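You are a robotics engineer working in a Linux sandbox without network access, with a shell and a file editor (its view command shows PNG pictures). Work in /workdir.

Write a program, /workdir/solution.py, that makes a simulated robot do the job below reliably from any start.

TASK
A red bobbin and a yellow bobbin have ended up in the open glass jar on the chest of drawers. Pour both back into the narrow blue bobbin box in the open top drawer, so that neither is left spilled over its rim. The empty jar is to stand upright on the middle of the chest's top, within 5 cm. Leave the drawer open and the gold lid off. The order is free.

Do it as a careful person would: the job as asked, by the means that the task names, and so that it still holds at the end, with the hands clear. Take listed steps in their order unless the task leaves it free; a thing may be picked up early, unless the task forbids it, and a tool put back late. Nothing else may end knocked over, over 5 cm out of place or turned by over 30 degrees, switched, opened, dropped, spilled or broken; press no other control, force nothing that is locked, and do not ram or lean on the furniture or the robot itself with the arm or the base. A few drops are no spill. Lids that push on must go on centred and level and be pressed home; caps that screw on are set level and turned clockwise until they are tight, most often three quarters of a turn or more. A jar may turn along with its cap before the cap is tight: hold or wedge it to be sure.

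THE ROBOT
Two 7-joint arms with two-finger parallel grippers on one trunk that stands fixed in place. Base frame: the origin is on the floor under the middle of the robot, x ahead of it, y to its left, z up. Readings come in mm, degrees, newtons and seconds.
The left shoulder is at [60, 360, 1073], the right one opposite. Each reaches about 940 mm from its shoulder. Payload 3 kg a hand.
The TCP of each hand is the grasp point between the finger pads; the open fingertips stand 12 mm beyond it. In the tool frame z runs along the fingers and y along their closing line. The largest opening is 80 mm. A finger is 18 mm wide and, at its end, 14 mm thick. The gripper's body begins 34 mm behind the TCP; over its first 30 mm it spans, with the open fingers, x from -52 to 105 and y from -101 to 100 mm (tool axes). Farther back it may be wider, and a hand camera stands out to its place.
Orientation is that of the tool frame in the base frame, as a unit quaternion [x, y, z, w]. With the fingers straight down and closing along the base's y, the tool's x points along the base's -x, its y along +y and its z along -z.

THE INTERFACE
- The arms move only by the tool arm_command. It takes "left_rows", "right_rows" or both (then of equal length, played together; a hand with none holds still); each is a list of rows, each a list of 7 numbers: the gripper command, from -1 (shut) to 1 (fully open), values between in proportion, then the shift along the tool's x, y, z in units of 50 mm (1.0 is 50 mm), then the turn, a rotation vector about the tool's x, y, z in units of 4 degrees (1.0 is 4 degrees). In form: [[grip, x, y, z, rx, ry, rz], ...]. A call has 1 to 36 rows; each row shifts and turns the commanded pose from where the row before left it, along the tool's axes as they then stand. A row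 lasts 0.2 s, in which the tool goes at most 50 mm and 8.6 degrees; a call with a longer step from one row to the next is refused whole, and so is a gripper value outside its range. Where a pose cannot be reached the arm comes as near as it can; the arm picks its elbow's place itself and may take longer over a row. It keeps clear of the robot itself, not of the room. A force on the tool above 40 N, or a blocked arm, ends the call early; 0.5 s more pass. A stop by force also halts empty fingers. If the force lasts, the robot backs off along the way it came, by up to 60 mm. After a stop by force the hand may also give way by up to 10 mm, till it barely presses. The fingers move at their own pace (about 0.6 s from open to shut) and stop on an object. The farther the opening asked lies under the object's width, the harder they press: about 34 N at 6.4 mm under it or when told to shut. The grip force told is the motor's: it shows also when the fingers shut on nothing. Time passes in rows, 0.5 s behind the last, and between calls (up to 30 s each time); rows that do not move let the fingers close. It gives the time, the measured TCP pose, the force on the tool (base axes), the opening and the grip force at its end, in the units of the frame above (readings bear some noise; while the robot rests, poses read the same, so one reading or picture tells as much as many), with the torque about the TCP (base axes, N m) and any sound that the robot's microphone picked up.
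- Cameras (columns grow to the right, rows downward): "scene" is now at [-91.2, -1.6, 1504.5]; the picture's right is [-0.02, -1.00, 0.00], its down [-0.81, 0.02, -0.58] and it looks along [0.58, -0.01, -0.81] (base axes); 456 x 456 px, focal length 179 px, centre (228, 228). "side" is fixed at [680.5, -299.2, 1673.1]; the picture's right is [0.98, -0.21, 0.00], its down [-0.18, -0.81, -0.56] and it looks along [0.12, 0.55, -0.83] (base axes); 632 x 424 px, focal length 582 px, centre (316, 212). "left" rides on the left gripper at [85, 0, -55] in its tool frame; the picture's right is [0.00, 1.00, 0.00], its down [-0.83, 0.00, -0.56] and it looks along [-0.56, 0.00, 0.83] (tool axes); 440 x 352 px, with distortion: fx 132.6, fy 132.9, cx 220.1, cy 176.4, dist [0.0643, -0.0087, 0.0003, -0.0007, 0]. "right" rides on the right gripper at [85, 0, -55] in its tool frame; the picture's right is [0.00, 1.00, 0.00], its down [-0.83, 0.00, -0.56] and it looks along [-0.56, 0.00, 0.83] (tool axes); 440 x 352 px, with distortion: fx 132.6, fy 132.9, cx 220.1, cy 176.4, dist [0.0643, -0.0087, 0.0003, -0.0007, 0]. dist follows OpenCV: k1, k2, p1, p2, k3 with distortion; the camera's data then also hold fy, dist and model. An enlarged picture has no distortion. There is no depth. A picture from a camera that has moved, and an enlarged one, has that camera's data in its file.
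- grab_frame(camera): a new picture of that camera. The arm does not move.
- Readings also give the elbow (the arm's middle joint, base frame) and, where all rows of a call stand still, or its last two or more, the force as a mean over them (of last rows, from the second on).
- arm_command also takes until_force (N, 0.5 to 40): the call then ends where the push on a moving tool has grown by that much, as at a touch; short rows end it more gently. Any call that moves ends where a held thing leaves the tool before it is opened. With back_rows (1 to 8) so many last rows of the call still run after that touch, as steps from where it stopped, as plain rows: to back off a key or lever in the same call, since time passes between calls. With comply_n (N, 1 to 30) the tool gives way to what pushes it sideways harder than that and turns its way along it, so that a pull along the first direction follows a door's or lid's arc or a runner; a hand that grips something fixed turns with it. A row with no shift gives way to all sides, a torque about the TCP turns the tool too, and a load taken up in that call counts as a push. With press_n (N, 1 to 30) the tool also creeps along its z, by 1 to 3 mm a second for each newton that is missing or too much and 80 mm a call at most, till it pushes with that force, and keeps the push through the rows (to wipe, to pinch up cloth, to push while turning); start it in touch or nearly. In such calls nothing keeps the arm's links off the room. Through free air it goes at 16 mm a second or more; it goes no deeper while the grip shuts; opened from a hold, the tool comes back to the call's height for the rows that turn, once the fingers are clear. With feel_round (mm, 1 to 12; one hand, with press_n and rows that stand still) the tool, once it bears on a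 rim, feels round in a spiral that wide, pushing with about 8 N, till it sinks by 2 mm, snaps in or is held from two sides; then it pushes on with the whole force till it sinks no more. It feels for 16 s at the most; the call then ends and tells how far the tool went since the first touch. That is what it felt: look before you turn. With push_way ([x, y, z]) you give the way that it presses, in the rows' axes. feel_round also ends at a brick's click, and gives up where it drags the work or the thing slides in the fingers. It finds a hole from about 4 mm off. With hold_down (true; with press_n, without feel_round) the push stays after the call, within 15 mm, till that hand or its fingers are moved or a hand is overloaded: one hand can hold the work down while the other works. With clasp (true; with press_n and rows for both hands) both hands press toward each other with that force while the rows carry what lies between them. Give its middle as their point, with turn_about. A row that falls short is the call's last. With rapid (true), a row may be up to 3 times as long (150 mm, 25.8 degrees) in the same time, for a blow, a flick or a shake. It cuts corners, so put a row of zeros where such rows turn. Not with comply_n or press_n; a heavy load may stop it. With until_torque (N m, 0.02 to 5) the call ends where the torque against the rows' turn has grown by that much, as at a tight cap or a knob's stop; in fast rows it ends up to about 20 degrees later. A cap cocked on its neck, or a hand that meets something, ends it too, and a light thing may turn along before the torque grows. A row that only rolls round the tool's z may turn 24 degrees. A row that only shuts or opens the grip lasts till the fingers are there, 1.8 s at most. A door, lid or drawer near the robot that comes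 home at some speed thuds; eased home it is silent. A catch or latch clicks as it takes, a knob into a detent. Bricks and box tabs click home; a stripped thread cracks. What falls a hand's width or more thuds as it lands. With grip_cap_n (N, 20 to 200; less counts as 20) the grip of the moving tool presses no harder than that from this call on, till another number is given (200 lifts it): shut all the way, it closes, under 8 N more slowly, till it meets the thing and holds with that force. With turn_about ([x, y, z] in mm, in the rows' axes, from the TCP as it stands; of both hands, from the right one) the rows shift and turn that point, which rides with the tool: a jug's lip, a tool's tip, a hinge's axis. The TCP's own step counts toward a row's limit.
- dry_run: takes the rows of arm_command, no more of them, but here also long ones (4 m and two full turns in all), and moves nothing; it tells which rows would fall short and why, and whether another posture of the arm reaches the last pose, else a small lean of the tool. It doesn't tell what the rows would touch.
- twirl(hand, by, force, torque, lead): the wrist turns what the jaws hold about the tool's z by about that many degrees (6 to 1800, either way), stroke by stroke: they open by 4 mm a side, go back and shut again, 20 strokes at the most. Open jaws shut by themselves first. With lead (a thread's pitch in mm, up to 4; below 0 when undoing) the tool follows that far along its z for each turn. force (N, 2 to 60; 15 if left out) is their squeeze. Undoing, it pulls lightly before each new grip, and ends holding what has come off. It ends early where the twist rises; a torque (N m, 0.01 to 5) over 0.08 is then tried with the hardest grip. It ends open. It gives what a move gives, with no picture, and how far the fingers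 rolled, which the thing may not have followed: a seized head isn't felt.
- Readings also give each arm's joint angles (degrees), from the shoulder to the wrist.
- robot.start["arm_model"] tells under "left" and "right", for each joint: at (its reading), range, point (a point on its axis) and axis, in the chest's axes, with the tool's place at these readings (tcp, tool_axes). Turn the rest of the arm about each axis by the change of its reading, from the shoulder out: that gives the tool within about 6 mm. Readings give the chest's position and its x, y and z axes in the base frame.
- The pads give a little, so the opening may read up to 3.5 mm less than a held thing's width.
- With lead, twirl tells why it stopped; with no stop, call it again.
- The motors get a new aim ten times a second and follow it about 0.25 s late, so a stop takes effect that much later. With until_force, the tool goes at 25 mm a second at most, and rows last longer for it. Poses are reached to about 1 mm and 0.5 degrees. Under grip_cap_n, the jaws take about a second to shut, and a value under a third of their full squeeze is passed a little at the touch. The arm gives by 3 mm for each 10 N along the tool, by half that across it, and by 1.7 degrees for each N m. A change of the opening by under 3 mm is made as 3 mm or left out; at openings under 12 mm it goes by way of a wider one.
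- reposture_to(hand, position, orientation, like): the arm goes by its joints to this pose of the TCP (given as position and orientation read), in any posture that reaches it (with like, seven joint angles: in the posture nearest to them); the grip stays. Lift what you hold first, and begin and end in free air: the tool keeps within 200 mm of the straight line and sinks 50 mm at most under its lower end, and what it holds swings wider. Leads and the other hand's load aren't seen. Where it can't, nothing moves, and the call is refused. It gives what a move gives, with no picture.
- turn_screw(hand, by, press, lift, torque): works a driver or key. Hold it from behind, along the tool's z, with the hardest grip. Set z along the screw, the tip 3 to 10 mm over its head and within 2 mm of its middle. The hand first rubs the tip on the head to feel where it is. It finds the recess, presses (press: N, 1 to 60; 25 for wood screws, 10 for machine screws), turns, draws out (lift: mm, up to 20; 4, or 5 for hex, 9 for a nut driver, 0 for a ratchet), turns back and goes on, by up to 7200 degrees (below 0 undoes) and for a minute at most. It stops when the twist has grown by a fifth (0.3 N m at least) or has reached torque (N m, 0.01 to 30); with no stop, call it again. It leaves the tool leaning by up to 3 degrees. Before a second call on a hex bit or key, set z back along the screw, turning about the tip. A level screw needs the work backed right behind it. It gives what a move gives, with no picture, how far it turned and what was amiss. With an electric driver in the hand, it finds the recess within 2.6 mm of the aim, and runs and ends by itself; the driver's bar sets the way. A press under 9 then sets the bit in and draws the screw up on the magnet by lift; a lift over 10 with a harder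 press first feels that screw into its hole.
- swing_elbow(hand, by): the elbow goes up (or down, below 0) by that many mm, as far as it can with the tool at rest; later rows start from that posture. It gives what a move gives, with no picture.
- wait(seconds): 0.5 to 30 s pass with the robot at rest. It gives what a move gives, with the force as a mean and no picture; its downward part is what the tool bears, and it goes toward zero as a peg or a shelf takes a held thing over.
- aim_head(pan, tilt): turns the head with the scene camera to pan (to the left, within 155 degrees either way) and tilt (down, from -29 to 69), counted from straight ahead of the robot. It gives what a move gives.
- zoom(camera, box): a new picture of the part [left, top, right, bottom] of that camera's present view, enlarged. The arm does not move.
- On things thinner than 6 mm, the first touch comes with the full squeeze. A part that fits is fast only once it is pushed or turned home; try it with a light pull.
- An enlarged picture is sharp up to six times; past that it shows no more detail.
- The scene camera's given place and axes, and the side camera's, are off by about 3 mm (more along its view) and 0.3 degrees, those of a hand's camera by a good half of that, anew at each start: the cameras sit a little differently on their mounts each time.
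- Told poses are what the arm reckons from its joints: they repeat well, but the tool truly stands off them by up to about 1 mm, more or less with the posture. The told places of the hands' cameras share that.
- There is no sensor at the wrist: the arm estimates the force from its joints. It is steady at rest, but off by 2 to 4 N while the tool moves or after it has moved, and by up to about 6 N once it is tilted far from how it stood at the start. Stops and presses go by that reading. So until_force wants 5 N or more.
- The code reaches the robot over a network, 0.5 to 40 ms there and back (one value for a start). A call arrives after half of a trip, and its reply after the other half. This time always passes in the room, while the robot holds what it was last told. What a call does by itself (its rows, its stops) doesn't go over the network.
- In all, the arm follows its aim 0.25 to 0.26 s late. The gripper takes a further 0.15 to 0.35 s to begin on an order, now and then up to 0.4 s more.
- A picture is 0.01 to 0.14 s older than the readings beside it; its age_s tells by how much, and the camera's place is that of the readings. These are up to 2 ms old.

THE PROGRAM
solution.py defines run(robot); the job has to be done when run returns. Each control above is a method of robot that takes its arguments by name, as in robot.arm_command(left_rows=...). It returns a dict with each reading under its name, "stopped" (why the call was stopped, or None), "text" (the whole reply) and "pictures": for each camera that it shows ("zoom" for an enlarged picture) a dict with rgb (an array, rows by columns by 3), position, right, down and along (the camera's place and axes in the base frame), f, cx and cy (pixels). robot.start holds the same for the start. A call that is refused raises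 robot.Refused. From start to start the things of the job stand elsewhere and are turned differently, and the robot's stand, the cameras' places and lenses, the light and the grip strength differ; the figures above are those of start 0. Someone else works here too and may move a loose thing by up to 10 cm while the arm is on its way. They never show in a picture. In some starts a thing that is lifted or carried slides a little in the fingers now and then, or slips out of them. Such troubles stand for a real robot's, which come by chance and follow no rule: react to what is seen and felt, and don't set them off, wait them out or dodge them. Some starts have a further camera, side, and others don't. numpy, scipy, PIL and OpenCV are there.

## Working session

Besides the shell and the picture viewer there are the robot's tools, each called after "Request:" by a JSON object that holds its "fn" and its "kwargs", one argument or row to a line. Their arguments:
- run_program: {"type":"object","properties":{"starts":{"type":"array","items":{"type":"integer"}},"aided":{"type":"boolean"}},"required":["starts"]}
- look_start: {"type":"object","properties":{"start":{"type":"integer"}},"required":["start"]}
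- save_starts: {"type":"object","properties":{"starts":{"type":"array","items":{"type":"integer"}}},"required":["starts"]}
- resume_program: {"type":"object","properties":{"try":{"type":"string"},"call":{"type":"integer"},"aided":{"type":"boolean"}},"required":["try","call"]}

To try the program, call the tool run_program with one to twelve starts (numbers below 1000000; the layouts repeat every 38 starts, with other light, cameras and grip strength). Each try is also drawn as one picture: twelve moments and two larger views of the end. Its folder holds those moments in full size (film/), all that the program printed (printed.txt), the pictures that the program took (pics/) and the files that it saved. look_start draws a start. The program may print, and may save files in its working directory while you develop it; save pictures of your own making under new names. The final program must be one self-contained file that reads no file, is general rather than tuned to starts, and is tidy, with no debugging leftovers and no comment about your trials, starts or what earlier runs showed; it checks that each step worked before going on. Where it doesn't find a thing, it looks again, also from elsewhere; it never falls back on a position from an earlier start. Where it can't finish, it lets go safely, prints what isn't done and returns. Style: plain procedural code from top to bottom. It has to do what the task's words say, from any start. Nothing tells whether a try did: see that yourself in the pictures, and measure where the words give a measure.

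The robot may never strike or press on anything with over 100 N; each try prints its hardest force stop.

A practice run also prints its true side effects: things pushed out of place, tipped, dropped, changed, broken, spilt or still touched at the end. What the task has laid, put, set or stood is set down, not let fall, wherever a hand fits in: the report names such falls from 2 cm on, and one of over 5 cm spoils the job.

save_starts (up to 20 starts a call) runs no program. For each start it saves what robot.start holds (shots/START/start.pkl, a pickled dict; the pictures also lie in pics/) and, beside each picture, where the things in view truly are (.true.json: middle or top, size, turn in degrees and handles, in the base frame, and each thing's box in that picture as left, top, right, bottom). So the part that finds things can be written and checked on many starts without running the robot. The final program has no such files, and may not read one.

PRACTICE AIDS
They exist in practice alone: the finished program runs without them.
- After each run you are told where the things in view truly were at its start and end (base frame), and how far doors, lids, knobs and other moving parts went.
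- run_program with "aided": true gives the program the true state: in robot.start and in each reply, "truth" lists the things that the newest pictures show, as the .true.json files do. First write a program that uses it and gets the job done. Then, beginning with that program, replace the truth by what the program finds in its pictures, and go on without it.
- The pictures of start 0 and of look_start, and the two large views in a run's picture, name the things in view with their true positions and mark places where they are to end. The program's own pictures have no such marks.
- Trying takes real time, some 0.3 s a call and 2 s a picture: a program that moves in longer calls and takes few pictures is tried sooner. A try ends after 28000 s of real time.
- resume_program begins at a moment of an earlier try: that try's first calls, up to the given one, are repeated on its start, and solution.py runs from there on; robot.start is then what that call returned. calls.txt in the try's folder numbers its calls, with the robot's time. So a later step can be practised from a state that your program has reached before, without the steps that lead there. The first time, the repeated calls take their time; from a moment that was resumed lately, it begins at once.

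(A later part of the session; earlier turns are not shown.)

```bash
cd /workdir; ls; cat mk.sh; wc -l parts/*; cat runs/014_start49/log.txt | head -100
```

```text
dev.py
feas.py
kin.py
mk.sh
mont.py
ov.py
parts
pics
runs
shots
solution.py
start0
summ.py
sur.py
t_ch.py
t_dbg.py
t_env.py
t_grasp.py
t_grasp2.py
t_j.py
t_m.py
t_p2.py
t_plan.py
t_real.py
t_s0.py
t_s1.py
t_s2.py
t_s3.py
t_seed.py
t_st.py
t_st2.py
t_v1.py
t_v2.py
t_v3.py
t_v4.py
t_v5.py
t_vis.py
tab.py
tri.py
v
wf.py
#!/bin/bash
cat parts/a_head.py parts/b_geom.py parts/c_plan.py parts/d_vision.py parts/e_move.py parts/f_job.py "$@" > solution.py
   76 parts/a_head.py
  104 parts/b_geom.py
  120 parts/c_plan.py
  138 parts/d_vision.py
   69 parts/e_move.py
  218 parts/f_job.py
   11 parts/x1.py
    8 parts/x2.py
    4 parts/x3.py
   20 parts/y_dev.py
   83 parts/z_aided.py
   18 parts/z_exp.py
  869 total
    2.3 None [ 431.5  387.6 1223.7] [ -0.3 -33.5  -2.9 128.4  -1.6  85.   -2.6] [-0.7, 1.1, 0.6] 79.9 []
    3.7 None [ 560.1  299.3 1149.7] [  3.1 -10.2   3.6 118.4   0.3  71.8   6.7] [-0.5, 0.9, 0.7] 79.9 []
find_chest (array([797.4, 272.2,   0. ]), 0.47) 0.2s
find_box (array([464.3, 373.2, -62.9]), 0.69) 1.1s
plan_pour (array([100.2,  -8.6,  -8.8,  13.7,  -1.3,  30.9,  -5.2, 646. ,   9. ,  16.3,  14.8,   0.8]), array([22.3, 24.7,  4.9]), array([21.4, 69.7, 87.7, 17.7])) 105.1s
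    29.9 None [ 590.    69.9 1039.6] [ 52.8  14.8  -6.8 124.5 -96.6  76.7 -40.5] [3.7, 0.1, -1.8] 79.9 []
find_jar (array([698.6, 110.4]), 0.49) 0.4s
    31.0 None [598.4  52.9 983.7] [ 52.6  23.7  -6.1 120.1 -96.9  77.  -35.7] [3.0, 0.1, -1.4] 79.9 []
find_jar (array([700.1, 111.5]), 0.41) 0.3s
    32.5 None [640.5  76.6 903.8] [  49.1   35.8   -7.9  113.7 -101.    73.9  -29. ] [3.2, 0.0, -2.1] 79.9 []
find_jar (array([702. , 113.8]), 0.42) 0.2s
    34.5 None [697.3 111.1 903.7] [  44.5   38.8  -10.6  108.4 -105.    68.5  -29.7] [2.9, -0.9, -1.3] 79.9 []
find_jar (array([697.5, 110.4]), 0.58) 0.2s
    35.5 None [697.2 111.2 903.5] [  44.5   38.8  -10.6  108.5 -105.    68.5  -29.7] [2.9, -0.9, -1.4] 79.9 []
    38.2 None [607.3  58.9 983.6] [ 51.6  23.9  -6.3 119.6 -97.6  76.3 -35.8] [4.0, -0.8, -2.2] 79.9 []
    38.9 None [598.   52.8 983.8] [ 52.4  23.6  -5.7 120.1 -96.8  77.3 -35.7] [3.4, 0.6, -2.9] 79.9 []
find_jar (array([700.5, 111.9]), 0.39) 0.2s
    40.3 None [639.4  76.6 903. ] [  48.9   35.8   -7.5  113.8 -100.9   74.3  -28.9] [3.2, 0.4, -1.4] 79.9 []
find_jar (array([702.3, 113.4]), 0.4) 0.3s
    42.4 None [698.2 112.1 903.6] [  44.2   38.8  -10.4  108.4 -105.2   68.6  -29.7] [2.4, -0.6, -1.8] 79.9 []
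find_jar (array([698.2, 111.2]), 0.6) 0.1s
    43.4 None [698.2 112.2 903.5] [  44.2   38.8  -10.4  108.5 -105.2   68.6  -29.7] [2.6, -0.5, -1.9] 79.9 []
    46.1 None [608.   59.6 983.2] [ 51.3  24.   -6.1 119.6 -97.8  76.3 -35.8] [3.3, -0.7, -2.6] 79.9 []
    47.0 None [599.   53.2 984.1] [ 52.   23.6  -5.5 120.  -96.9  77.3 -35.8] [3.1, 0.4, -1.3] 79.9 []
find_jar (array([700.8, 111.9]), 0.4) 0.1s
    48.4 None [639.6  77.5 903.5] [  49.9   36.    -8.7  113.7 -100.4   73.9  -29.3] [3.5, 0.2, -0.9] 79.9 []
find_jar (array([703.8, 114.5]), 0.41) 0.1s
    50.4 None [700.4 112.8 903. ] [  44.8   39.2  -11.4  107.8 -104.4   67.7  -30.1] [2.5, -0.1, -1.8] 79.9 []
find_jar (array([700.5, 112.7]), 0.58) 0.1s
    52.3 None [700.4 112.4 903.1] [  44.8   39.2  -11.4  107.8 -104.4   67.7  -30.2] [2.7, -0.1, -2.0] 71.3 []
    53.6 None [695.4 110.7 942.8] [  45.5   33.8  -11.7  110.6 -104.2   67.8  -32.8] [3.0, -0.3, -4.3] 71.3 []
find_slide (array([ 3.2, -0.8, -5.6,  1.5]), 0.71) 0.1s
    58.5 None [700.7 252.4 955.9] [ 14.2  26.   -3.   99.3  -8.5  58.4 -64. ] [-1.0, -0.8, -1.5] 71.3 []
    59.8 None [701.1 252.1 955.8] [ 32.   28.  -23.5  99.3   2.5  58.  -70.9] [0.5, 0.5, -3.3] 71.3 []
    61.1 None [700.4 252.3 956.2] [ 51.4  35.2 -47.1  98.9  18.8  60.  -81. ] [0.2, 0.4, -1.1] 71.3 []
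    62.4 None [700.6 252.7 956.1] [ 64.5  49.7 -67.3  97.2  39.3  67.4 -92.6] [-1.1, 0.7, -2.7] 71.3 []
    63.6 None [700.8 252.4 956.2] [  69.5   66.5  -82.    95.4   57.8   78.6 -101. ] [0.5, 0.0, -2.2] 71.3 []
    65.7 None [463.2 312.2 955. ] [ 109.2   65.7 -100.8  146.    58.8   71.8 -113.7] [0.4, -0.6, -2.9] 71.3 []
find_slide (array([ 2.8, -0.6, -6. ,  2. ]), 0.72) 0.1s
find_box (array([466.1, 374.7, -63.7]), 0.65) 0.1s
plan_pour (array([105.4,  -6.8,  -6.7,  13.3,   2.1,  24.2,  -8. , 650.7,   4.4,  16. ,  19.7,   0.8]), array([21.1, 26. ,  4.9]), array([20.4, 67.5, 78.6, 14.9])) 3.4s
    71.9 None [475.4 324.7 705.3] [  82.2   68.5  -59.   141.6  114.5   56.1 -139.5] [-0.2, -0.3, -0.2] 71.3 []
find_slide (array([ 3.2, -0.6, -6.2,  1. ]), 0.72) 0.5s
find_box (array([462.3, 381.9, -61.8]), 0.2) 0.2s
plan_pour (array([111.1,  -3.5,  -3.2,  14.3,   3.5,  25.1,  -6. , 648.9,   6.7,  17.7,  24.3,   0.8]), array([21.5, 26.8,  4.9]), array([20.5, 67.9, 78.7, 14.4])) 4.3s
    76.7 None [486.2 337.1 690.7] [  74.2   68.9  -57.7  139.2  117.2   62.8 -139.9] [0.5, -1.0, 0.2] 71.3 []
    82.2 None [473.6 345.5 698.9] [  52.9   64.6  -54.   142.1  124.1   92.9 -161.1] [1.3, 0.5, 0.4] 71.3 []
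    84.4 None [474.  345.5 700.5] [  52.9   64.7  -54.2  142.2  124.1   93.6 -161.1] [0.7, 2.1, 1.9] 71.3 []
    86.7 None [470.6 353.9 717.5] [  45.5   64.1  -53.6  142.   121.7  103.9 -165.4] [1.2, 0.1, 1.4] 71.3 []
    88.8 None [470.  354.1 720. ] [  45.8   64.1  -54.1  142.1  121.1  104.2 -165.4] [1.2, 0.3, 1.3] 71.3 []
    92.0 None [475.5 331.5 705. ] [  80.8   68.6  -59.4  140.9  110.7   57.1 -132.2] [0.2, 1.3, 0.1] 71.3 []
find_slide (array([ 3.2, -0.6, -6.2,  1. ]), 0.72) 0.1s
warm_spots [(array([466.4, 359.1, 717.1]), 0.12)] 0.0s
    97.3 None [709.5 254.1 953.4] [ 66.1  67.2 -81.   90.9  56.7  81.6 -88.7] [-0.4, 0.6, -1.5] 71.3 []
    98.6 None [709.9 254.5 953. ] [ 59.5  48.8 -62.7  93.   35.6  69.5 -79. ] [0.0, 1.8, -1.5] 71.3 []
    99.8 None [709.9 254.1 953.2] [ 47.1  37.  -43.7  94.3  17.6  63.8 -69. ] [0.1, 0.5, -2.3] 71.3 []
    101.1 None [709.7 254.7 953.9] [ 30.3  30.9 -22.7  94.5   3.2  62.4 -60.5] [-0.3, 0.0, -3.0] 71.3 []
    102.2 None [709.6 254.2 953.7] [ 20.1  29.3 -10.3  94.5  -3.9  62.4 -56.2] [0.2, -0.8, -1.8] 71.3 []
    105.5 None [665.2 256.5 978.3] [ 30.5  16.  -13.6 116.8 -49.3  49.5 -68.5] [1.8, -0.2, -3.7] 71.3 []
find_slide (array([ 3.2, -1.1, -6. ,  0. ]), 0.71) 0.2s
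    108.1 None [798.7 272.  944.3] [  37.5   40.   -26.   102.6 -116.3   49.7  -25.8] [2.4, 0.7, -3.5] 71.3 []
find_slide (array([ 3.2, -0.8, -5.4,  1.5]), 0.69) 0.2s
    109.4 None [798.  271.9 911.7] [  36.6   43.3  -25.   101.4 -116.7   49.2  -23.4] [3.4, 0.7, -3.1] 71.3 []
    112.5 None [798.3 272.1 903.4] [  36.4   44.3  -24.8  100.9 -116.7   49.6  -22.9] [4.1, 1.0, -0.9] 79.9 []
    115.3 None [707.6 220.1 983.7] [  46.3   24.4  -24.4  119.9 -112.9   57.2  -29.3] [4.3, -0.1, -1.6] 79.9 []
find_jar (array([800.4, 273. ]), 0.4) 0.1s
    118.8 None [ 494.6  372.7 1020.5] [ -8.9 -15.9   7.2 143.9   2.3  51.7  -3.4] [1.3, 0.3, 0.2] 79.9 []
find_box (array([464.3, 373.9, -63.8]), 0.47) 0.0s
warm_spots [(array([476.6, 392.1, 651. ]), 0.88), (array([457.9, 409.7, 651. ]), 0.81)] 0.0s
```

```bash
cd /workdir; cat parts/a_head.py parts/b_geom.py parts/c_plan.py
```

```text
"""Pour the two bobbins from the jar into the blue box in the drawer, and stand the jar mid-top.

Lengths are in mm and angles in degrees. A pose is (position, rotation matrix).
"""
import cv2
import numpy as np
from scipy.ndimage import map_coordinates
from scipy.optimize import differential_evolution
from scipy.spatial.transform import Rotation

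UP = np.array([0.0, 0.0, 1.0])
CIRCLE = np.array([(np.cos(angle), np.sin(angle), 0.0) for angle in np.radians(np.arange(0, 360, 10))])

# The chest. Its frame lies on the floor under the middle of its top, x toward the wall behind it.
TOP_Z, TOP_UNDER_Z, TOP_HALF = 850.0, 828.0, np.array([210.0, 350.0])
DRAWER_Z = 635.0
FURNITURE = np.array([                    # blocks, as lowest and highest corner
    [-210, -350, 828, 210, 350, 850],     # top
    [-146, -350, 0, 210, 350, 828],       # drawer's back and carcass
    [-511, -335, 600, -485, 335, 827],    # drawer's front
    [-511, 292, 600, 0, 310, 772],        # drawer's sides with their rails
    [-511, -310, 600, 0, -292, 772],
    [-1500, 440, 0, 300, 900, 2500],      # wall and sill on the left
    [140, -900, 990, 600, 900, 2500],     # sill and window behind
], float)

# The box: half its outer and inner length and width, its floor and its rim.
BOX_OUT, BOX_IN = np.array([57.5, 31.0]), np.array([53.0, 27.0])
BOX_FLOOR_Z, BOX_RIM_Z = 638.0, 651.0
BOX_RIM = np.array([(x, side * 29, BOX_RIM_Z) for side in (-1, 1) for x in np.linspace(-55, 55, 21)]
                   + [(side * 55, y, BOX_RIM_Z) for side in (-1, 1) for y in np.linspace(-24, 24, 10)])

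# The jar. Its frame lies in the middle of its mouth, z out of the mouth.
JAR_HEIGHT, JAR_RADIUS, NECK_RADIUS = 93.0, 36.0, 28.0
RING_DEPTH, RING_RADIUS, RING_SEEN = 15.2, 29.1, 0.14
GRASP_PITCH, GRASP_MOUTH = 4.0, np.array([5.0, 0.0, 39.6])
JAR_DEPTHS, JAR_RADII = [0, 10, 13, 17, 28, 93], [28, 28, 31, 31, 36, 36]
JAR_BALLS = np.array([(18, 34), (45, 39), (70, 42)], float)    # depth, radius
FINGERTIPS = np.array([9.0, 14.0, 12.0])                       # how far the shut ones reach in the tool frame

# The hand and wrist as balls (x, y, z, radius) in the tool frame.
HAND_BALLS = np.array(
    [(0, 0, -135, 46), (0, 0, -170, 46), (0, 0, -207, 50), (0, 0, -243, 48), (35, 35, -128, 26),
     (52, 52, -125, 22), (0, 60, -130, 26), (0, 85, -122, 20), (0, -60, -128, 14),
     (92, 0, -66, 21), (62, 0, -84, 12), (-36, 0, -62, 18), (-36, 0, -84, 18)]
    + [(0, y, -55, 22) for y in (-78, -50, -18, 18, 50, 78)]
    + [(0, y, -97, 31) for y in (-72, -36, 36, 72)]
    + [(0, y, -48, 15) for y in (-88, 88)], float)
FINGER_BALLS = np.array([(0, -42, 3, 11), (0, 42, 3, 11)], float)
# The forearm and elbow as balls (back from the wrist, aside, radius).
ARM_BALLS = np.array([(0, -5, 50), (0, 35, 52), (0, 80, 52), (50, 82, 45), (100, 78, 42), (150, 50, 52),
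                      (200, 10, 60), (260, 0, 62), (320, 0, 66)], float)
ELBOW_RADIUS = 115.0

POUR_TILTS = (102.0, 110.0, 118.0, 134.0, 144.0)
# Where the jar is turned to its heading and the elbow is set: in free air, well out from the shoulder.
STATION, STATION_TILT = np.array([690.0, 300.0, 940.0]), 75.0
# The arm's postures there for a heading of 90, from elbow up to elbow well in.
ELBOW_UP = np.array([41.0, 25, -38, 108, 17, 53, -94])
ELBOW_IN = np.array([75.0, 78, -92, 103, 78, 88, -124])
HALFWAY = np.array([690.0, 300.0, 990.0, 60, 45, 0])

OPEN, SHUT = 1.0, -1.0
GRASP_HEADING = 30.0
RIGHT_REST = np.array([380.0, -420.0, 1200.0])
POSTURE_DOWN, POSTURE_LEVEL = (0, 0, 0, 120, 0, 70, 0), (50, 30, -10, 125, -105, 70, -28)
DRAWER_LOOKOUTS = np.array([(560, 300, 1150), (480, 380, 1080), (640, 200, 1100)], float)
TOP_LOOKOUTS = np.array([(590, 70, 1040), (600, 260, 1040), (700, 120, 1080)], float)
DRAWER_MIDDLE = np.array([-315.0, 0, DRAWER_Z])
TOP_PARTS = np.array([(x, y, TOP_Z + JAR_HEIGHT - RING_DEPTH) for x in (-100, 100) for y in (-170, 170)])


class Setback(Exception):
    """A step has not worked."""


# ---------------------------------------------------------------- geometry

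def turn(heading, tilt=0.0, roll=0.0):
    """Rotation matrices for turns about z, the new y and the new z; the angles may be arrays."""
    angles = np.stack(np.broadcast_arrays(heading, tilt, roll), -1)
    return Rotation.from_euler("ZYZ", angles, degrees=True).as_matrix()


def apply(rotation, vector):
    return np.einsum("...ij,...j->...i", rotation, vector)


def flip(rotation):
    return np.swapaxes(rotation, -1, -2)


def to_base(place, points):
    """Points given in the frame of a thing that stands at place = (x, y, yaw)."""
    return np.asarray(points, float) @ turn(place[2]).T + [place[0], place[1], 0]


def from_base(place, points):
    return (np.asarray(points, float) - [place[0], place[1], 0]) @ turn(place[2])


def tool_for(jar, hold):
    """The tool's pose that puts the jar at a pose; hold is the jar's pose in the tool frame."""
    rotation = jar[1] @ hold[1].T
    return jar[0] - apply(rotation, hold[0]), rotation


def jar_at(tool, hold):
    return tool[0] + apply(tool[1], hold[0]), tool[1] @ hold[1]


def block_gap(points, low, high):
    """Signed distance of points from an upright block."""
    beyond = np.maximum(low - points, points - high)
    return np.sqrt((np.maximum(beyond, 0) ** 2).sum(-1)) + np.minimum(beyond.max(-1), 0)


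# ---------------------------------------------------------------- the arm's model

def arm_model(start):
    """The left arm's joints and tool in the base frame."""
    told = start["arm_model"]["left"]
    origin, axes = np.array(start["chest position"]), np.array(start["chest axes"])
    return {"at": np.array(told["at"]), "range": np.array(told["range"]),
            "point": np.array(told["point"]) @ axes + origin, "axis": np.array(told["axis"]) @ axes,
            "tcp": np.array(told["tcp"]) @ axes + origin, "tool": (np.array(told["tool_axes"]) @ axes).T}


def arm_links(arm, joints):
    """For rows of joint angles: the tool's pose, and a point on and the direction of each axis."""
    rotation, shift, points, axes = np.eye(3), np.zeros(3), [], []
    for k, (point, axis) in enumerate(zip(arm["point"], arm["axis"])):
        step = Rotation.from_rotvec(np.outer(joints[:, k] - arm["at"][k], axis), degrees=True).as_matrix()
        shift = shift + apply(rotation, point - step @ point)
        rotation = rotation @ step
        points.append(rotation @ point + shift)
        axes.append(rotation @ axis)
    return (rotation @ arm["tcp"] + shift, rotation @ arm["tool"]), np.stack(points, 1), np.stack(axes, 1)


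def arm_follow(arm, joints, tool, rounds=2):
    """The joint angles after a short move to a tool pose, made with the least joint motion."""
    for _ in range(rounds):
        (position, rotation), points, axes = arm_links(arm, joints)
        jacobian = np.concatenate([np.cross(axes, position[:, None] - points) / 1000, axes], 2)
        error = np.hstack([(tool[0] - position) / 1000, Rotation.from_matrix(tool[1] @ flip(rotation)).as_rotvec()])
        weights = np.linalg.solve(flip(jacobian) @ jacobian + 2e-4 * np.eye(6), error[..., None])
        joints = joints + np.degrees(jacobian @ weights)[..., 0]
    return joints


def arm_gaps(arm, joints, tool, carried, chest):
    """For rows of joint angles: the least gap of the arm and the balls that it carries to the
    furniture, and the joints' least margin, lessened where the tool falls short of its pose."""
    (position, rotation), points, axes = arm_links(arm, joints)
    hand = position[:, None] + carried[:, :3] @ flip(rotation)
    forearm = points[:, 4:5] + ARM_BALLS[:, :1] * axes[:, 4:5] - ARM_BALLS[:, 1:2] * axes[:, 5:6]
    balls = from_base(chest, np.concatenate([hand, forearm, points[:, 3:4]], 1))
    radii = np.r_[carried[:, 3], ARM_BALLS[:, 2], ELBOW_RADIUS]
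    furniture = np.min([block_gap(balls, block[:3], block[3:]) for block in FURNITURE], 0) - radii
    # A straight wrist counts as a limit: near it the forearm may swing round to either side.
    margin = np.c_[joints - arm["range"][:, 0], arm["range"][:, 1] - joints, joints[:, 5]].min(1)
    short = np.linalg.norm(position - tool[0], axis=1)
    return furniture.min(1), margin - np.maximum(short - 3, 0)


def box_gap(tool, hold, box):
    """For rows of tool poses: the least gap of the hand and the jar to the box and the drawer's floor."""
    balls = np.vstack([HAND_BALLS, FINGER_BALLS])
    hand = tool[0][:, None] + balls[:, :3] @ flip(tool[1])
    over_box = block_gap(from_base(box, hand), np.r_[-BOX_OUT, 0], np.r_[BOX_OUT, BOX_RIM_Z])
    hand_gap = np.minimum(over_box, hand[..., 2] - DRAWER_Z) - balls[:, 3]
    mouth, axes = jar_at(tool, hold)
    rim = (to_base(box, BOX_RIM) - mouth[:, None]) @ axes
    depth = -rim[..., 2]
    jar_gap = np.maximum(np.hypot(rim[..., 0], rim[..., 1]) - np.interp(depth, JAR_DEPTHS, JAR_RADII),
                         np.maximum(-depth, depth - JAR_HEIGHT))
    return np.minimum(hand_gap.min(1), jar_gap.min(1))


# ---------------------------------------------------------------- planning the pour
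# The jar's state is a row (lip x, y, z, heading, tilt, roll): the lip is the lowest point of the
# mouth, the heading is the way it pours, and the roll turns the hand about the jar's axis.

def jar_pose(state):
    state = np.asarray(state, float)
    heading, tilt, roll = state[..., 3], state[..., 4], state[..., 5]
    return state[..., :3] - NECK_RADIUS * turn(heading, tilt)[..., 0], turn(heading, tilt, roll)


def blend(states, counts):
    """The states on straight lines between the given ones, so many on each line, without the first."""
    return [a + (b - a) * k / n for a, b, n in zip(states, states[1:], counts) for k in range(1, n + 1)]


def pour_states(choice, chest, box):
    """For rows of the pour's free numbers: the states of the way into the drawer, and of the pour.

    The lip draws back as the jar tilts, so that the second bobbin doesn't land on the first.
    """
    heading, roll_0, roll_1, along_0, across_0, along_1, across_1, z_mid, z_early, z_late, back, _ = choice.T
    same = np.ones(len(choice))
    pour = []
    for tilt, share, early, late in zip(POUR_TILTS, (0, 0, 0, 1, 1), (1, 0.5, 0, 0, 0), (0, 0, 0, 0, 1)):
        lip = to_base(box, np.c_[along_0 + (along_1 - along_0) * share, across_0 + (across_1 - across_0) * share,
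                                 z_mid + z_early * early + z_late * late])
        roll = roll_0 + (roll_1 - roll_0) * (tilt - POUR_TILTS[0]) / np.ptp(POUR_TILTS)
        pour.append(np.c_[lip, heading, tilt * same, roll])
    low = np.c_[pour[0][:, :3] - np.outer(back, turn(chest[2])[:, 0]) + 40 * UP, heading, 85 * same, roll_0]
    high = np.c_[low[:, :2], STATION[2] * same, heading, STATION_TILT * same, 0 * same]
    return [np.c_[np.outer(same, STATION), high[:, 3:]], high, low, (low + pour[0]) / 2], pour


def station_posture(arm, tool, heading, elbow):
    """The joint angles for rows of tool poses at the station, with the elbow in by a share of its way."""
    joints = ELBOW_UP + np.outer(elbow, ELBOW_IN - ELBOW_UP)
    joints[:, 6] += heading - 90
    return arm_follow(arm, joints, tool, rounds=3)


def pour_gaps(choice, arm, hold, chest, box):
    """Along the whole pour of each choice: the least gap to the furniture, joint margin and gap to the box."""
    way_in, pour = pour_states(choice, chest, box)
    carried = np.vstack([HAND_BALLS, FINGER_BALLS, np.c_[hold[0] - np.outer(JAR_BALLS[:, 0], hold[1][:, 2]), JAR_BALLS[:, 1]]])
    joints, gaps = station_posture(arm, tool_for(jar_pose(way_in[0]), hold), choice[:, 0], choice[:, -1]), []
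    for state in blend(way_in + pour, [3, 6, 1, 2, 1, 1, 2, 1]):
        tool = tool_for(jar_pose(state), hold)
        joints = arm_follow(arm, joints, tool)
        gaps.append((*arm_gaps(arm, joints, tool, carried, chest), box_gap(tool, hold, box)))
    return np.min(gaps, 0)


def landing(choice, box):
    """For each choice: how far inside the box the bobbins land, how far the first and the second
    can run before they meet its wall, and how far the lip draws away between them."""
    way = turn(choice[:, 0] - box[2])[:, :2, 0]
    lips = choice[:, 3:5], choice[:, 5:7]
    inside = np.min([BOX_IN - np.abs(lip + ahead * way) for lip in lips for ahead in (8, 24)], (0, 2))
    runs = [((BOX_IN - lip * np.sign(way)) / (np.abs(way) + 1e-6)).min(1) for lip in lips]
    drift = lips[1] - lips[0]
    return inside, *runs, np.linalg.norm(drift, axis=1) - np.maximum((drift * way).sum(1), 0)


def plan_pour(arm, hold, chest, box, near=None):
    """Search for the pour that lands the bobbins most safely and keeps the arm clear; with near,
    only among pours much like that one."""
    def cost(choices):
        choice = choices.T
        furniture, joint, low = pour_gaps(choice, arm, hold, chest, box)
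        inside, first_run, second_run, drift = landing(choice, box)
        lacks = [(22 - furniture) / 4, 12 - furniture, (5 - low) * 1.5, (16 - joint) / 3, (21 - inside) / 3,
                 12 - inside, (72 - first_run) / 8, (60 - second_run) / 10, (20 - drift) / 8]
        height = choice[:, 7] - BOX_FLOOR_Z + 0.3 * choice[:, 8] + 0.1 * choice[:, 9]
        return sum(np.maximum(lack, 0) ** 2 for lack in lacks) + height / 2.5 + np.abs(choice[:, 1] - choice[:, 2]) / 50

    bounds = np.array([(45, 290), (-70, 70), (-70, 70), (-42, 42), (-17, 17), (-42, 42), (-17, 17),
                       (BOX_FLOOR_Z + 8, BOX_FLOOR_Z + 45), (0, 25), (0, 35), (-30, 110), (0, 1)], float)
    if near is None:
        regions = [np.vstack([headings, bounds[1:]]) for headings in ((45, 110), (110, 190), (190, 290))]
    else:
        reach = [8, 10, 10, 10, 5, 10, 5, 25, 10, 20, 15, 0]
        regions = [np.clip(near[:, None] + np.outer(reach, [-1, 1]), bounds[:, :1], bounds[:, 1:])]
    found = [differential_evolution(cost, region, strategy="randtobest1bin", popsize=10, maxiter=60 if near is None else 30,
                                    x0=near, tol=0, mutation=(0.4, 0.9), recombination=0.9, polish=False,
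                                    vectorized=True, updating="deferred", seed=0) for region in regions]
    best = min(found, key=lambda result: result.fun).x
    if np.any(pour_gaps(best[None], arm, hold, chest, box)[:, 0] < [5, 2, 1]) or landing(best[None], box)[0][0] < 8:
        raise Setback("there is no room to pour")
    return best


def plan_stroke(arm, chest, box, spot):
    """The posture at the station and the tool's path from there that draw the shut fingertips over a spot
    of the box, just above its rim, toward where it has room, and with the hand leaning no more than it must."""
    along = from_base(box, spot)[0]
    aim, quarter, toward, lean, back, elbow = (numbers.ravel() for numbers in np.meshgrid(
        (along - 35, along + 35), (0, 90, 180), np.arange(0, 360, 45), (0, 8, 16, 24, 32), (0, 40, 80), (0.45, 0.75)))
    way = unit(to_base(box, np.outer(aim, [1, 0, 0]) + spot * UP) - spot)
    heading = (np.degrees(np.arctan2(way[:, 1], way[:, 0])) - 20) % 90 + 20 + quarter
    rotation = turn(toward, lean, -toward) @ turn(heading, 180, 180)
    corner = np.outer(np.abs(rotation[:, 2, :2]) @ FINGERTIPS[:2], UP) - FINGERTIPS[2] * rotation[:, :, 2]
    over = np.r_[spot[:2], BOX_RIM_Z + 4] + corner
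    first, last = over - 36 * way, over + 12 * way
    low = first + 30 * UP - np.outer(back, turn(chest[2])[:, 0])
    station = np.broadcast_to(STATION + 70 * UP, low.shape)
    points = [station, low + 290 * UP, low, first + 30 * UP, first, last, last + 30 * UP, low]

    posture = station_posture(arm, (station, rotation), heading, elbow)
    joints, gaps = posture, []
    for point in blend(points, [3, 8, 2, 1, 2, 1, 2]):
        joints = arm_follow(arm, joints, (point, rotation))
        gaps += arm_gaps(arm, joints, (point, rotation), HAND_BALLS, chest)
    above_rim = (over[:, 2:] + rotation[:, 2] @ HAND_BALLS[:, :3].T - HAND_BALLS[:, 3]).min(1) - BOX_RIM_Z
    room = np.min(gaps + [above_rim + 8, 70 - np.abs(aim)], 0)
    best = np.argmax(np.minimum(room, 22) - lean / 5 - back / 40 - np.abs(aim) / 8)
    if room[best] < 8:
        raise Setback("there is no room for the fingers")
    return posture[best], [(point[best], rotation[best]) for point in points]
```

```bash
cd /workdir; cat parts/d_vision.py parts/e_move.py
```

```text
# ---------------------------------------------------------------- seeing

def tinted(picture):
    """The picture with two maps of colour that don't depend on brightness: warm and gold."""
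    red, green, blue = np.moveaxis(np.log(cv2.GaussianBlur(np.float32(picture["rgb"]), (0, 0), 0.7) + 12), -1, 0)
    return {**picture, "position": np.array(picture["position"]), "warm": red - (green + blue) / 2, "gold": green - blue}


def project(view, points):
    """The column and the row where each point shows in the view."""
    x, y, z = np.moveaxis((points - view["position"]) @ np.transpose([view["right"], view["down"], view["along"]]), -1, 0)
    x, y = x / np.maximum(z, 1e-3), y / np.maximum(z, 1e-3)
    k1, k2 = view.get("dist", [0, 0])[:2]
    square = np.minimum(x * x + y * y, 4)
    stretch = 1 + k1 * square + k2 * square ** 2
    return view["cx"] - 0.5 + view["f"] * x * stretch, view["cy"] - 0.5 + view.get("fy", view["f"]) * y * stretch


def sample(view, tint, points):
    """The tint where each point shows in the view; nan where it doesn't show."""
    return map_coordinates(view[tint], project(view, points)[::-1], order=1, cval=np.nan)


def look(robot):
    return tinted(robot.grab_frame(camera="left")["pictures"]["left"])


def enlarge(robot, view, middle, reach):
    """An enlarged picture of what lies within reach of a point on its level."""
    pixels = np.transpose(project(view, middle + reach * CIRCLE))
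    size = np.array(view["warm"].shape[::-1])
    low, high = np.clip(pixels.min(0), 0, size - 20), np.clip(pixels.max(0), 20, size)
    return tinted(robot.zoom(camera="left", box=[*map(int, low), *map(int, high)])["pictures"]["zoom"])


def without_jar(view, jar):
    """The view with the held jar blanked out."""
    outline = np.vstack([34 * CIRCLE, 42 * CIRCLE - 20 * UP, 42 * CIRCLE - JAR_HEIGHT * UP]) @ jar[1].T + jar[0]
    hull = cv2.convexHull(np.int32(np.transpose(project(view, outline))))
    return {**view, "warm": cv2.fillConvexPoly(view["warm"].copy(), hull, np.nan)}


def unit(vectors):
    return vectors / np.linalg.norm(vectors, axis=-1, keepdims=True)


def contrast(difference, full):
    """The mean of differences in tint, each as a share of a full one; what doesn't show counts as none."""
    return np.tanh(np.nan_to_num(difference) / full).mean(-1)


def search(score, middle, spans, steps, rounds=5):
    """The numbers with the best score within spans of the middle, and that score; coarse to fine."""
    middle, spans, steps = (np.array(numbers, float) for numbers in (middle, spans, steps))
    for _ in range(rounds + 1):
        lines = [np.linspace(-span, span, 1 + 2 * round(span / step)) for span, step in zip(spans, steps)]
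        grid = middle + np.stack(np.meshgrid(*lines), -1).reshape(-1, len(middle))
        scores = np.concatenate([score(part) for part in np.array_split(grid, 1 + len(grid) // 2000)])
        middle, spans, steps = grid[scores.argmax()], np.minimum(spans, steps), steps / 2
    return middle, scores.max()


def block_score(view, places, half, low, high, width, full):
    """How much warmer (full < 0: cooler) than its surround an upright block is at each place (x, y, yaw)."""
    share = np.linspace(-0.85, 0.85, 12)
    corners = np.vstack([np.c_[share, np.ones(12)], np.c_[np.ones(12), share]])
    corners = np.c_[np.vstack([corners, -corners]), np.zeros(48)]
    axes = flip(turn(places[:, 2]))
    points = np.c_[places[:, :2], np.zeros(len(places))][:, None] + corners * [*half, 0] @ axes
    outward = np.trunc(corners) @ axes
    points[..., 2] = np.where(((view["position"] - points) * outward).sum(-1) > 0, low, high)
    back = view["position"] - points
    across = unit(np.cross(np.cross(UP, outward), back)) * (width + 1.3 * np.linalg.norm(back, axis=-1, keepdims=True) / view["f"])
    return contrast(sample(view, "warm", points - across) - sample(view, "warm", points + across), full)


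def ring_score(view, mouths, axes):
    """How well the jar's gold ring shows for each pose of the jar."""
    points = mouths[:, None] + (RING_RADIUS * CIRCLE - RING_DEPTH * UP) @ flip(axes)
    across = unit(np.cross(np.cross(UP, CIRCLE) @ flip(axes), view["position"] - points))
    tint = [sample(view, "gold", points + offset * across) for offset in (-6, -1, 1, 6)]
    return contrast((tint[1] + tint[2]) / 2 - np.maximum(tint[0], tint[3]), 0.4)


def find_chest(view):
    def score(width):
        return lambda places: block_score(view, places, TOP_HALF, TOP_UNDER_Z, TOP_Z, width, 0.2)
    rough, _ = search(score(12), (880, 290, 0), (200, 180, 12), (20, 20, 4), rounds=1)
    return search(score(0), rough, (16, 16, 3), (4, 4, 1))


def find_box(view, middle, spans):
    """The box's place (x, y, yaw) within spans of the middle, whose yaw it keeps to within 90."""
    def score(width):
        return lambda places: block_score(view, places, BOX_OUT, DRAWER_Z, BOX_RIM_Z, width, -0.12)
    rough, _ = search(score(7), middle, (*spans, 84), (12, 12, 14), rounds=1)
    return search(score(0), rough, (9, 9, 9), (3, 3, 3))


def find_jar(view, middle, spans):
    """Where the jar stands upright on the chest, within spans of the middle."""
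    def score(spots):
        return ring_score(view, np.c_[spots, np.full(len(spots), TOP_Z + JAR_HEIGHT)], np.eye(3))
    return search(score, middle[:2], spans, (3, 3), rounds=3)


def hold_with(slide):
    """The jar's pose in the tool frame, for rows of its slide (x, y, z, pitch) from where it was grasped."""
    rotation = flip(turn(0, GRASP_PITCH + 90 + slide[..., 3], 180))
    return apply(rotation, GRASP_MOUTH) + slide[..., :3], rotation


def find_slide(view, tool):
    def score(slides):
        return ring_score(view, *jar_at(tool, hold_with(slides)))
    return search(score, (-12, 0, 0, 0), (30, 3, 18, 32), (3, 3, 3, 8), rounds=4)


def flat_grid(half):
    """Points a mm apart on a rectangle round the origin."""
    x, y = np.meshgrid(*(np.arange(-reach, reach + 1.0) for reach in half))
    return np.stack([x, y, 0 * x], -1)


def warm_spots(view, grid, full, radius, count):
    """The points of the grid where a disc stands out most as warmer than the rest, and by what share of full."""
    warm = sample(view, "warm", grid)
    share = np.clip(np.nan_to_num(warm - np.nanmedian(warm)) / full, 0, 1)
    share = cv2.morphologyEx(share, cv2.MORPH_CLOSE, cv2.getStructuringElement(cv2.MORPH_ELLIPSE, (7, 7)))
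    disc = cv2.getStructuringElement(cv2.MORPH_ELLIPSE, (2 * radius + 1,) * 2)
    spots = []
    for _ in range(count):
        _, best, _, (column, row) = cv2.minMaxLoc(cv2.filter2D(share, -1, disc / disc.sum(), borderType=cv2.BORDER_CONSTANT))
        spots.append((grid[row, column], best))
        cv2.circle(share, (column, row), radius * 3 // 2, 0, -1)
    return spots


# ---------------------------------------------------------------- moving
# "now" is a dict that always holds the robot's newest readings.

def note(now, reading):
    now.update(reading)
    if reading["stopped"]:
        raise Setback(reading["stopped"])


def tool_pose(now, hand="left"):
    return np.array(now[hand + "_position"], float), Rotation.from_quat(now[hand + "_orientation"]).as_matrix()


def rows_through(pose, poses, grip, step, spin):
    """Rows that lead from a pose through others, at most step mm and spin degrees a row."""
    rows = []
    for goal in poses:
        shift, twist = goal[0] - pose[0], Rotation.from_matrix(pose[1].T @ goal[1]).as_rotvec(degrees=True)
        count = int(max(1, np.ceil(np.linalg.norm(shift) / step - 0.1), np.ceil(np.linalg.norm(twist) / spin - 0.1)))
        for k in range(count):
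            axes = pose[1] @ Rotation.from_rotvec(twist * k / count, degrees=True).as_matrix()
            rows.append([grip, *(shift @ axes / count / 50).tolist(), *(twist / count / 4).tolist()])
        pose = goal
    return rows


def move(robot, now, poses, grip, step=35.0, spin=6.0, hand="left"):
    """Move a tool through the poses."""
    rows = rows_through(tool_pose(now, hand), poses, grip, step, spin)
    for first in range(0, len(rows), 36):
        note(now, robot.arm_command(**{hand + "_rows": rows[first:first + 36]}))
    if np.linalg.norm(tool_pose(now, hand)[0] - poses[-1][0]) > 15:
        raise Setback("the arm fell short of its aim")


def set_fingers(robot, now, grip):
    note(now, robot.arm_command(left_rows=[[grip, 0, 0, 0, 0, 0, 0]] * 2))


def jar_path(hold, states):
    """The tool's poses that take the held jar through the states."""
    counts = [int(1 + np.abs(b - a)[3:].max() // 10) for a, b in zip(states, states[1:])]
    return [tool_for(jar_pose(state), hold) for state in states[:1] + blend(states, counts)]


def take_posture(robot, now, pose, joints):
    note(now, robot.reposture_to(hand="left", position=pose[0].tolist(), like=list(map(float, joints)),
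                                 orientation=Rotation.from_matrix(pose[1]).as_quat().tolist()))


def swing_to(robot, now, joints):
    """Take another posture, in steps so that the tool stays where it is."""
    pose, first = tool_pose(now), np.array(now["left_joint angles"])
    for between in blend([first, joints], [int(1 + np.abs(joints - first).max() // 25)]):
        take_posture(robot, now, pose, between)


def retrace(robot, now, path):
    """Go back to the start of a path from its pose that is nearest, and try again if stopped."""
    for tries_left in (2, 1, 0):
        position, rotation = tool_pose(now)
        nearest = np.argmin([np.linalg.norm(position - pose[0]) + 200 * np.linalg.norm(rotation - pose[1]) for pose in path])
        try:
            return move(robot, now, path[nearest::-1], SHUT, step=25, spin=5)
        except Setback:
            if not tries_left:
                raise
```

```bash
cd /workdir; cat parts/f_job.py parts/y_dev.py
```

```text
# ---------------------------------------------------------------- the steps of the job

def upright(spot, above=0.0, behind=0.0):
    """The state of a jar that is upright over a spot of the top, with the hand at its side."""
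    lip = np.r_[spot[:2], TOP_Z + JAR_HEIGHT + above] + (NECK_RADIUS - behind) * turn(GRASP_HEADING)[:, 0]
    return np.r_[lip, GRASP_HEADING, 0, 0]


def beside(spot, above=0.0, behind=0.0):
    """The tool's pose for grasping a jar that stands on a spot, raised and drawn back."""
    return tool_for(jar_pose(upright(spot, above, behind)), hold_with(np.zeros(4)))


def holds_jar(now):
    return 45 < now["left_opening"] < 77


def see_hold(view, now):
    """The jar's pose in the tool frame."""
    slide, score = find_slide(view, tool_pose(now))
    if score < 0.25 or not holds_jar(now):
        raise Setback("the jar isn't seen in the fingers")
    return hold_with(slide)


def withdraw(robot, now):
    """Open the hand and draw it back and up from the top."""
    set_fingers(robot, now, OPEN)
    position, rotation = tool_pose(now)
    back = turn(GRASP_HEADING)[:, 0] * -65
    move(robot, now, [(position + back, rotation), (position + 1.6 * back + 80 * UP, rotation)], OPEN, step=15)


def survey(robot, now):
    """Look down on the drawer and give the places of the chest and of the box."""
    move(robot, now, [(RIGHT_REST, tool_pose(now, "right")[1])], OPEN, step=45, hand="right")
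    if now["left_position"][2] < 975:
        withdraw(robot, now)
    for spot in DRAWER_LOOKOUTS:
        take_posture(robot, now, (spot, turn(0, 180)), POSTURE_DOWN)
        view = look(robot)
        chest, chest_score = find_chest(view)
        box, box_score = find_box(view, np.r_[to_base(chest, DRAWER_MIDDLE)[:2], 0], (160, 280))
        if chest_score > 0.25 and box_score > 0.3:
            return chest, box
    raise Setback("the chest with the box in its drawer isn't seen")


def seek_jar(robot, now, chest):
    for spot in TOP_LOOKOUTS:
        take_posture(robot, now, (spot, beside(spot)[1]), POSTURE_LEVEL)
        view = look(robot)
        for part in to_base(chest, TOP_PARTS):
            jar, score = find_jar(enlarge(robot, view, part, 250), part, (130, 200))
            if score > RING_SEEN:
                return jar
    raise Setback("no upright jar is seen on the chest")


def pick_jar(robot, now, chest):
    """Grasp the jar from the side and lift it; look at each step of the way, since it may be moved."""
    jar = seek_jar(robot, now, chest)
    for _ in range(5):
        for above, behind, step, leeway in ((80, 110, 35, 20), (0, 65, 25, 12), (0, 0, 10, 4)):
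            move(robot, now, [beside(jar, above, behind)], OPEN, step)
            seen, score = find_jar(look(robot), jar, (120, 120))
            if score < RING_SEEN or np.linalg.norm(seen - jar) > leeway:
                break
            jar = seen
        else:
            set_fingers(robot, now, SHUT)
            if not holds_jar(now):
                raise Setback("the fingers have missed the jar")
            move(robot, now, [beside(jar, 40)], SHUT, step=10)
            return see_hold(look(robot), now)
        if not above:
            withdraw(robot, now)
        jar = seen if score >= RING_SEEN else seek_jar(robot, now, chest)
    raise Setback("the jar doesn't stay where it is seen")


def refit_pour(robot, now, arm, chest, box, choice):
    """Look at the held jar and the box from near by, and fit the pour to them."""
    view = look(robot)
    hold = see_hold(view, now)
    seen, score = find_box(without_jar(view, jar_at(tool_pose(now), hold)), box, (110, 110))
    if score < 0.13 or np.abs(seen - box).max() > 15:
        raise Setback("the box isn't where it was")
    return hold, seen, plan_pour(arm, hold, chest, seen, near=choice)


def pour_route(choice, chest, box):
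    """The states of the way in and of the pour, and those of the way back, which lies a little higher."""
    way_in, pour = ([state[0] for state in states] for states in pour_states(choice[None], chest, box))
    return way_in, pour, way_in[-1:] + [state + [0, 0, 12, 0, 0, 0] for state in pour]


def tip_out(robot, now, hold, pour, shake):
    """Tilt the jar slowly over the box, and shake it to help a bobbin past its shoulder."""
    move(robot, now, [tool_for(jar_pose(pour[0]), hold)], SHUT, step=12, spin=3)
    sway = np.r_[shake * turn(pour[0][3])[:, 0], 0, 0, 0]
    for states in (pour[:-1], pour[-2:]):
        move(robot, now, jar_path(hold, states), SHUT, step=6, spin=1.5)
        middle = states[-1] + [0, 0, 2, 0, 0, 0]
        move(robot, now, jar_path(hold, [middle] + [middle + sway, middle - sway] * 3 + [middle]), SHUT)


def jar_is_empty(robot, now):
    view = look(robot)
    mouth, axes = jar_at(tool_pose(now), see_hold(view, now))
    grid = flat_grid((23, 23))
    grid[np.linalg.norm(grid, axis=-1) > 23] = np.nan
    return warm_spots(view, (grid - RING_DEPTH * UP) @ axes.T + mouth, 0.15, 4, 1)[0][1] < 0.3


def pour_bobbins(robot, now, arm, hold, chest, box, choice):
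    """Take the jar into the drawer, pour, and bring it out again; tell whether it is seen to be empty."""
    way_in, pour, way_back = pour_route(choice, chest, box)
    lifted = upright(jar_at(tool_pose(now), hold)[0], 40)
    move(robot, now, jar_path(hold, [lifted, HALFWAY, way_in[0]]), SHUT)
    joints = np.array(now["left_joint angles"])
    try:
        swing_to(robot, now, station_posture(arm, tool_for(jar_pose(way_in[:1]), hold), choice[0], choice[-1])[0])
        move(robot, now, jar_path(hold, way_in[:2]), SHUT)
        hold, box, choice = refit_pour(robot, now, arm, chest, box, choice)
        way_in, pour, way_back = pour_route(choice, chest, box)
        move(robot, now, jar_path(hold, way_in[1:]), SHUT, step=30)
        for shake in (5, 7, 9):
            hold, box, choice = refit_pour(robot, now, arm, chest, box, choice)
            way_in, pour, way_back = pour_route(choice, chest, box)
            tip_out(robot, now, hold, pour, shake)
            retrace(robot, now, jar_path(hold, way_back))
            if jar_is_empty(robot, now):
                return True
        return False
    finally:
        retrace(robot, now, jar_path(hold, way_in + way_back[1:]))
        swing_to(robot, now, joints)
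        move(robot, now, jar_path(hold, [way_in[0], HALFWAY]), SHUT)


def stand_jar(robot, now, chest):
    """Set the held jar down on the middle of the top, let go, and see that it stands there."""
    hold = see_hold(look(robot), now)
    if jar_at(tool_pose(now), hold)[0][2] > TOP_Z + JAR_HEIGHT + 6:
        move(robot, now, [tool_for(jar_pose(upright(chest, 45)), hold)], SHUT)
        hold = see_hold(look(robot), now)
        above, under = (tool_for(jar_pose(upright(chest, height)), hold) for height in (12, -12))
        move(robot, now, [above], SHUT, step=15)
        now.update(robot.arm_command(left_rows=rows_through(tool_pose(now), [under], SHUT, 2, 1), until_force=6))
    withdraw(robot, now)
    jar, score = find_jar(look(robot), chest, (120, 120))
    if score < RING_SEEN or np.linalg.norm(jar - chest[:2]) > 35:
        raise Setback("the jar isn't seen upright on the middle of the top")


def see_bobbins(robot, now, box):
    """Look into the box from above: give its place, how many bobbins lie side by side in it, and where the plainest is."""
    take_posture(robot, now, (np.array([box[0] + 30, box[1], 1020]), turn(0, 180)), POSTURE_DOWN)
    view = enlarge(robot, look(robot), np.r_[box[:2], BOX_RIM_Z], 110)
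    box, score = find_box(view, box, (50, 50))
    if score < 0.25:
        raise Setback("the box isn't where it was")
    grid = to_base(box, flat_grid(BOX_IN) + BOX_RIM_Z * UP)
    spots = warm_spots(view, grid, 0.2, 9, 2)
    # Two that stand on edge show both threads, however close together they are.
    warm, gold = (tint - np.median(tint) for tint in (sample(view, "warm", grid), sample(view, "gold", grid)))
    both_threads = min(np.sum(warm - gold > 0.5), np.sum(gold > 0.6)) > 80
    return box, 2 if both_threads else sum(share > 0.55 for _, share in spots), spots[0][0]


def settle_bobbins(robot, now, arm, chest, box):
    """Count the bobbins in the box. Where only one shows, the other may lie under it: stroke over
    it just above the rim, toward the middle of the box."""
    box, count, spot = see_bobbins(robot, now, box)
    if count == 1:
        posture, path = plan_stroke(arm, chest, box, spot)
        move(robot, now, path[:1], SHUT)
        joints = np.array(now["left_joint angles"])
        swing_to(robot, now, posture)
        try:
            move(robot, now, path[1:4], SHUT, step=25)
            move(robot, now, path[4:], SHUT, step=4)
        finally:
            retrace(robot, now, path[:4])
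            swing_to(robot, now, joints)
        box, count, spot = see_bobbins(robot, now, box)
    return count


def run(robot):
    now, arm = dict(robot.start), arm_model(robot.start)
    emptied, stood, inside = False, False, 0
    for attempts_left in range(6, -1, -1):
        try:
            if not holds_jar(now):
                chest, box = survey(robot, now)
                if attempts_left > 1 and not (emptied and stood):
                    choice = None if emptied else plan_pour(arm, hold_with(np.zeros(4)), chest, box)
                    stood = False
                    hold = pick_jar(robot, now, chest)
                    emptied = emptied or pour_bobbins(robot, now, arm, hold, chest, box, choice)
            if holds_jar(now):
                stand_jar(robot, now, chest)
                stood = True
            inside = settle_bobbins(robot, now, arm, chest, box)
            if stood and (emptied or inside == 2):
                break
        except (Setback, robot.Refused) as setback:
            print("Setback:", setback)
            now.update(robot.wait(seconds=1))
            if now["left_position"][2] < TOP_Z:
                print("The hand can't be drawn out of the drawer.")
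                break
    if inside < 2:
        print(f"Not done: {inside} of the two bobbins seen lying in the box.")
    if not stood:
        print("Not done: the jar doesn't stand on the middle of the top.")


import builtins,time as _t
np.set_printoptions(precision=1,suppress=True,linewidth=200)
_L=[]
def _log(*a):
    if not _L: _L.append(open("log.txt","w"))
    builtins.print(*a,file=_L[0],flush=True)
def _wrap(name,show):
    f=globals()[name]
    def g(*a,**k):
        t=_t.time();r=f(*a,**k);_log(name,show(r,a,k),'%.1fs'%(_t.time()-t));return r
    globals()[name]=g
for _n in ('find_chest','find_box','find_jar','find_slide'): _wrap(_n,lambda r,a,k:(r[0],round(float(r[1]),2)))
_wrap('warm_spots',lambda r,a,k:[(p,round(s,2)) for p,s in r])
_wrap('plan_pour',lambda r,a,k:(r,np.ravel(pour_gaps(r[None],*a[:4])),np.ravel(landing(r[None],a[3]))))
_note=note
def note(now,r):
    _log('   ',r['time'],r['stopped'],np.array(r['left_position']),np.array(r['left_joint angles']),r['left_force'],r['left_opening'],[l for l in r['text'].split('\n') if l and not l.startswith(('left','right','time','chest','head'))])
    _note(now,r)
```

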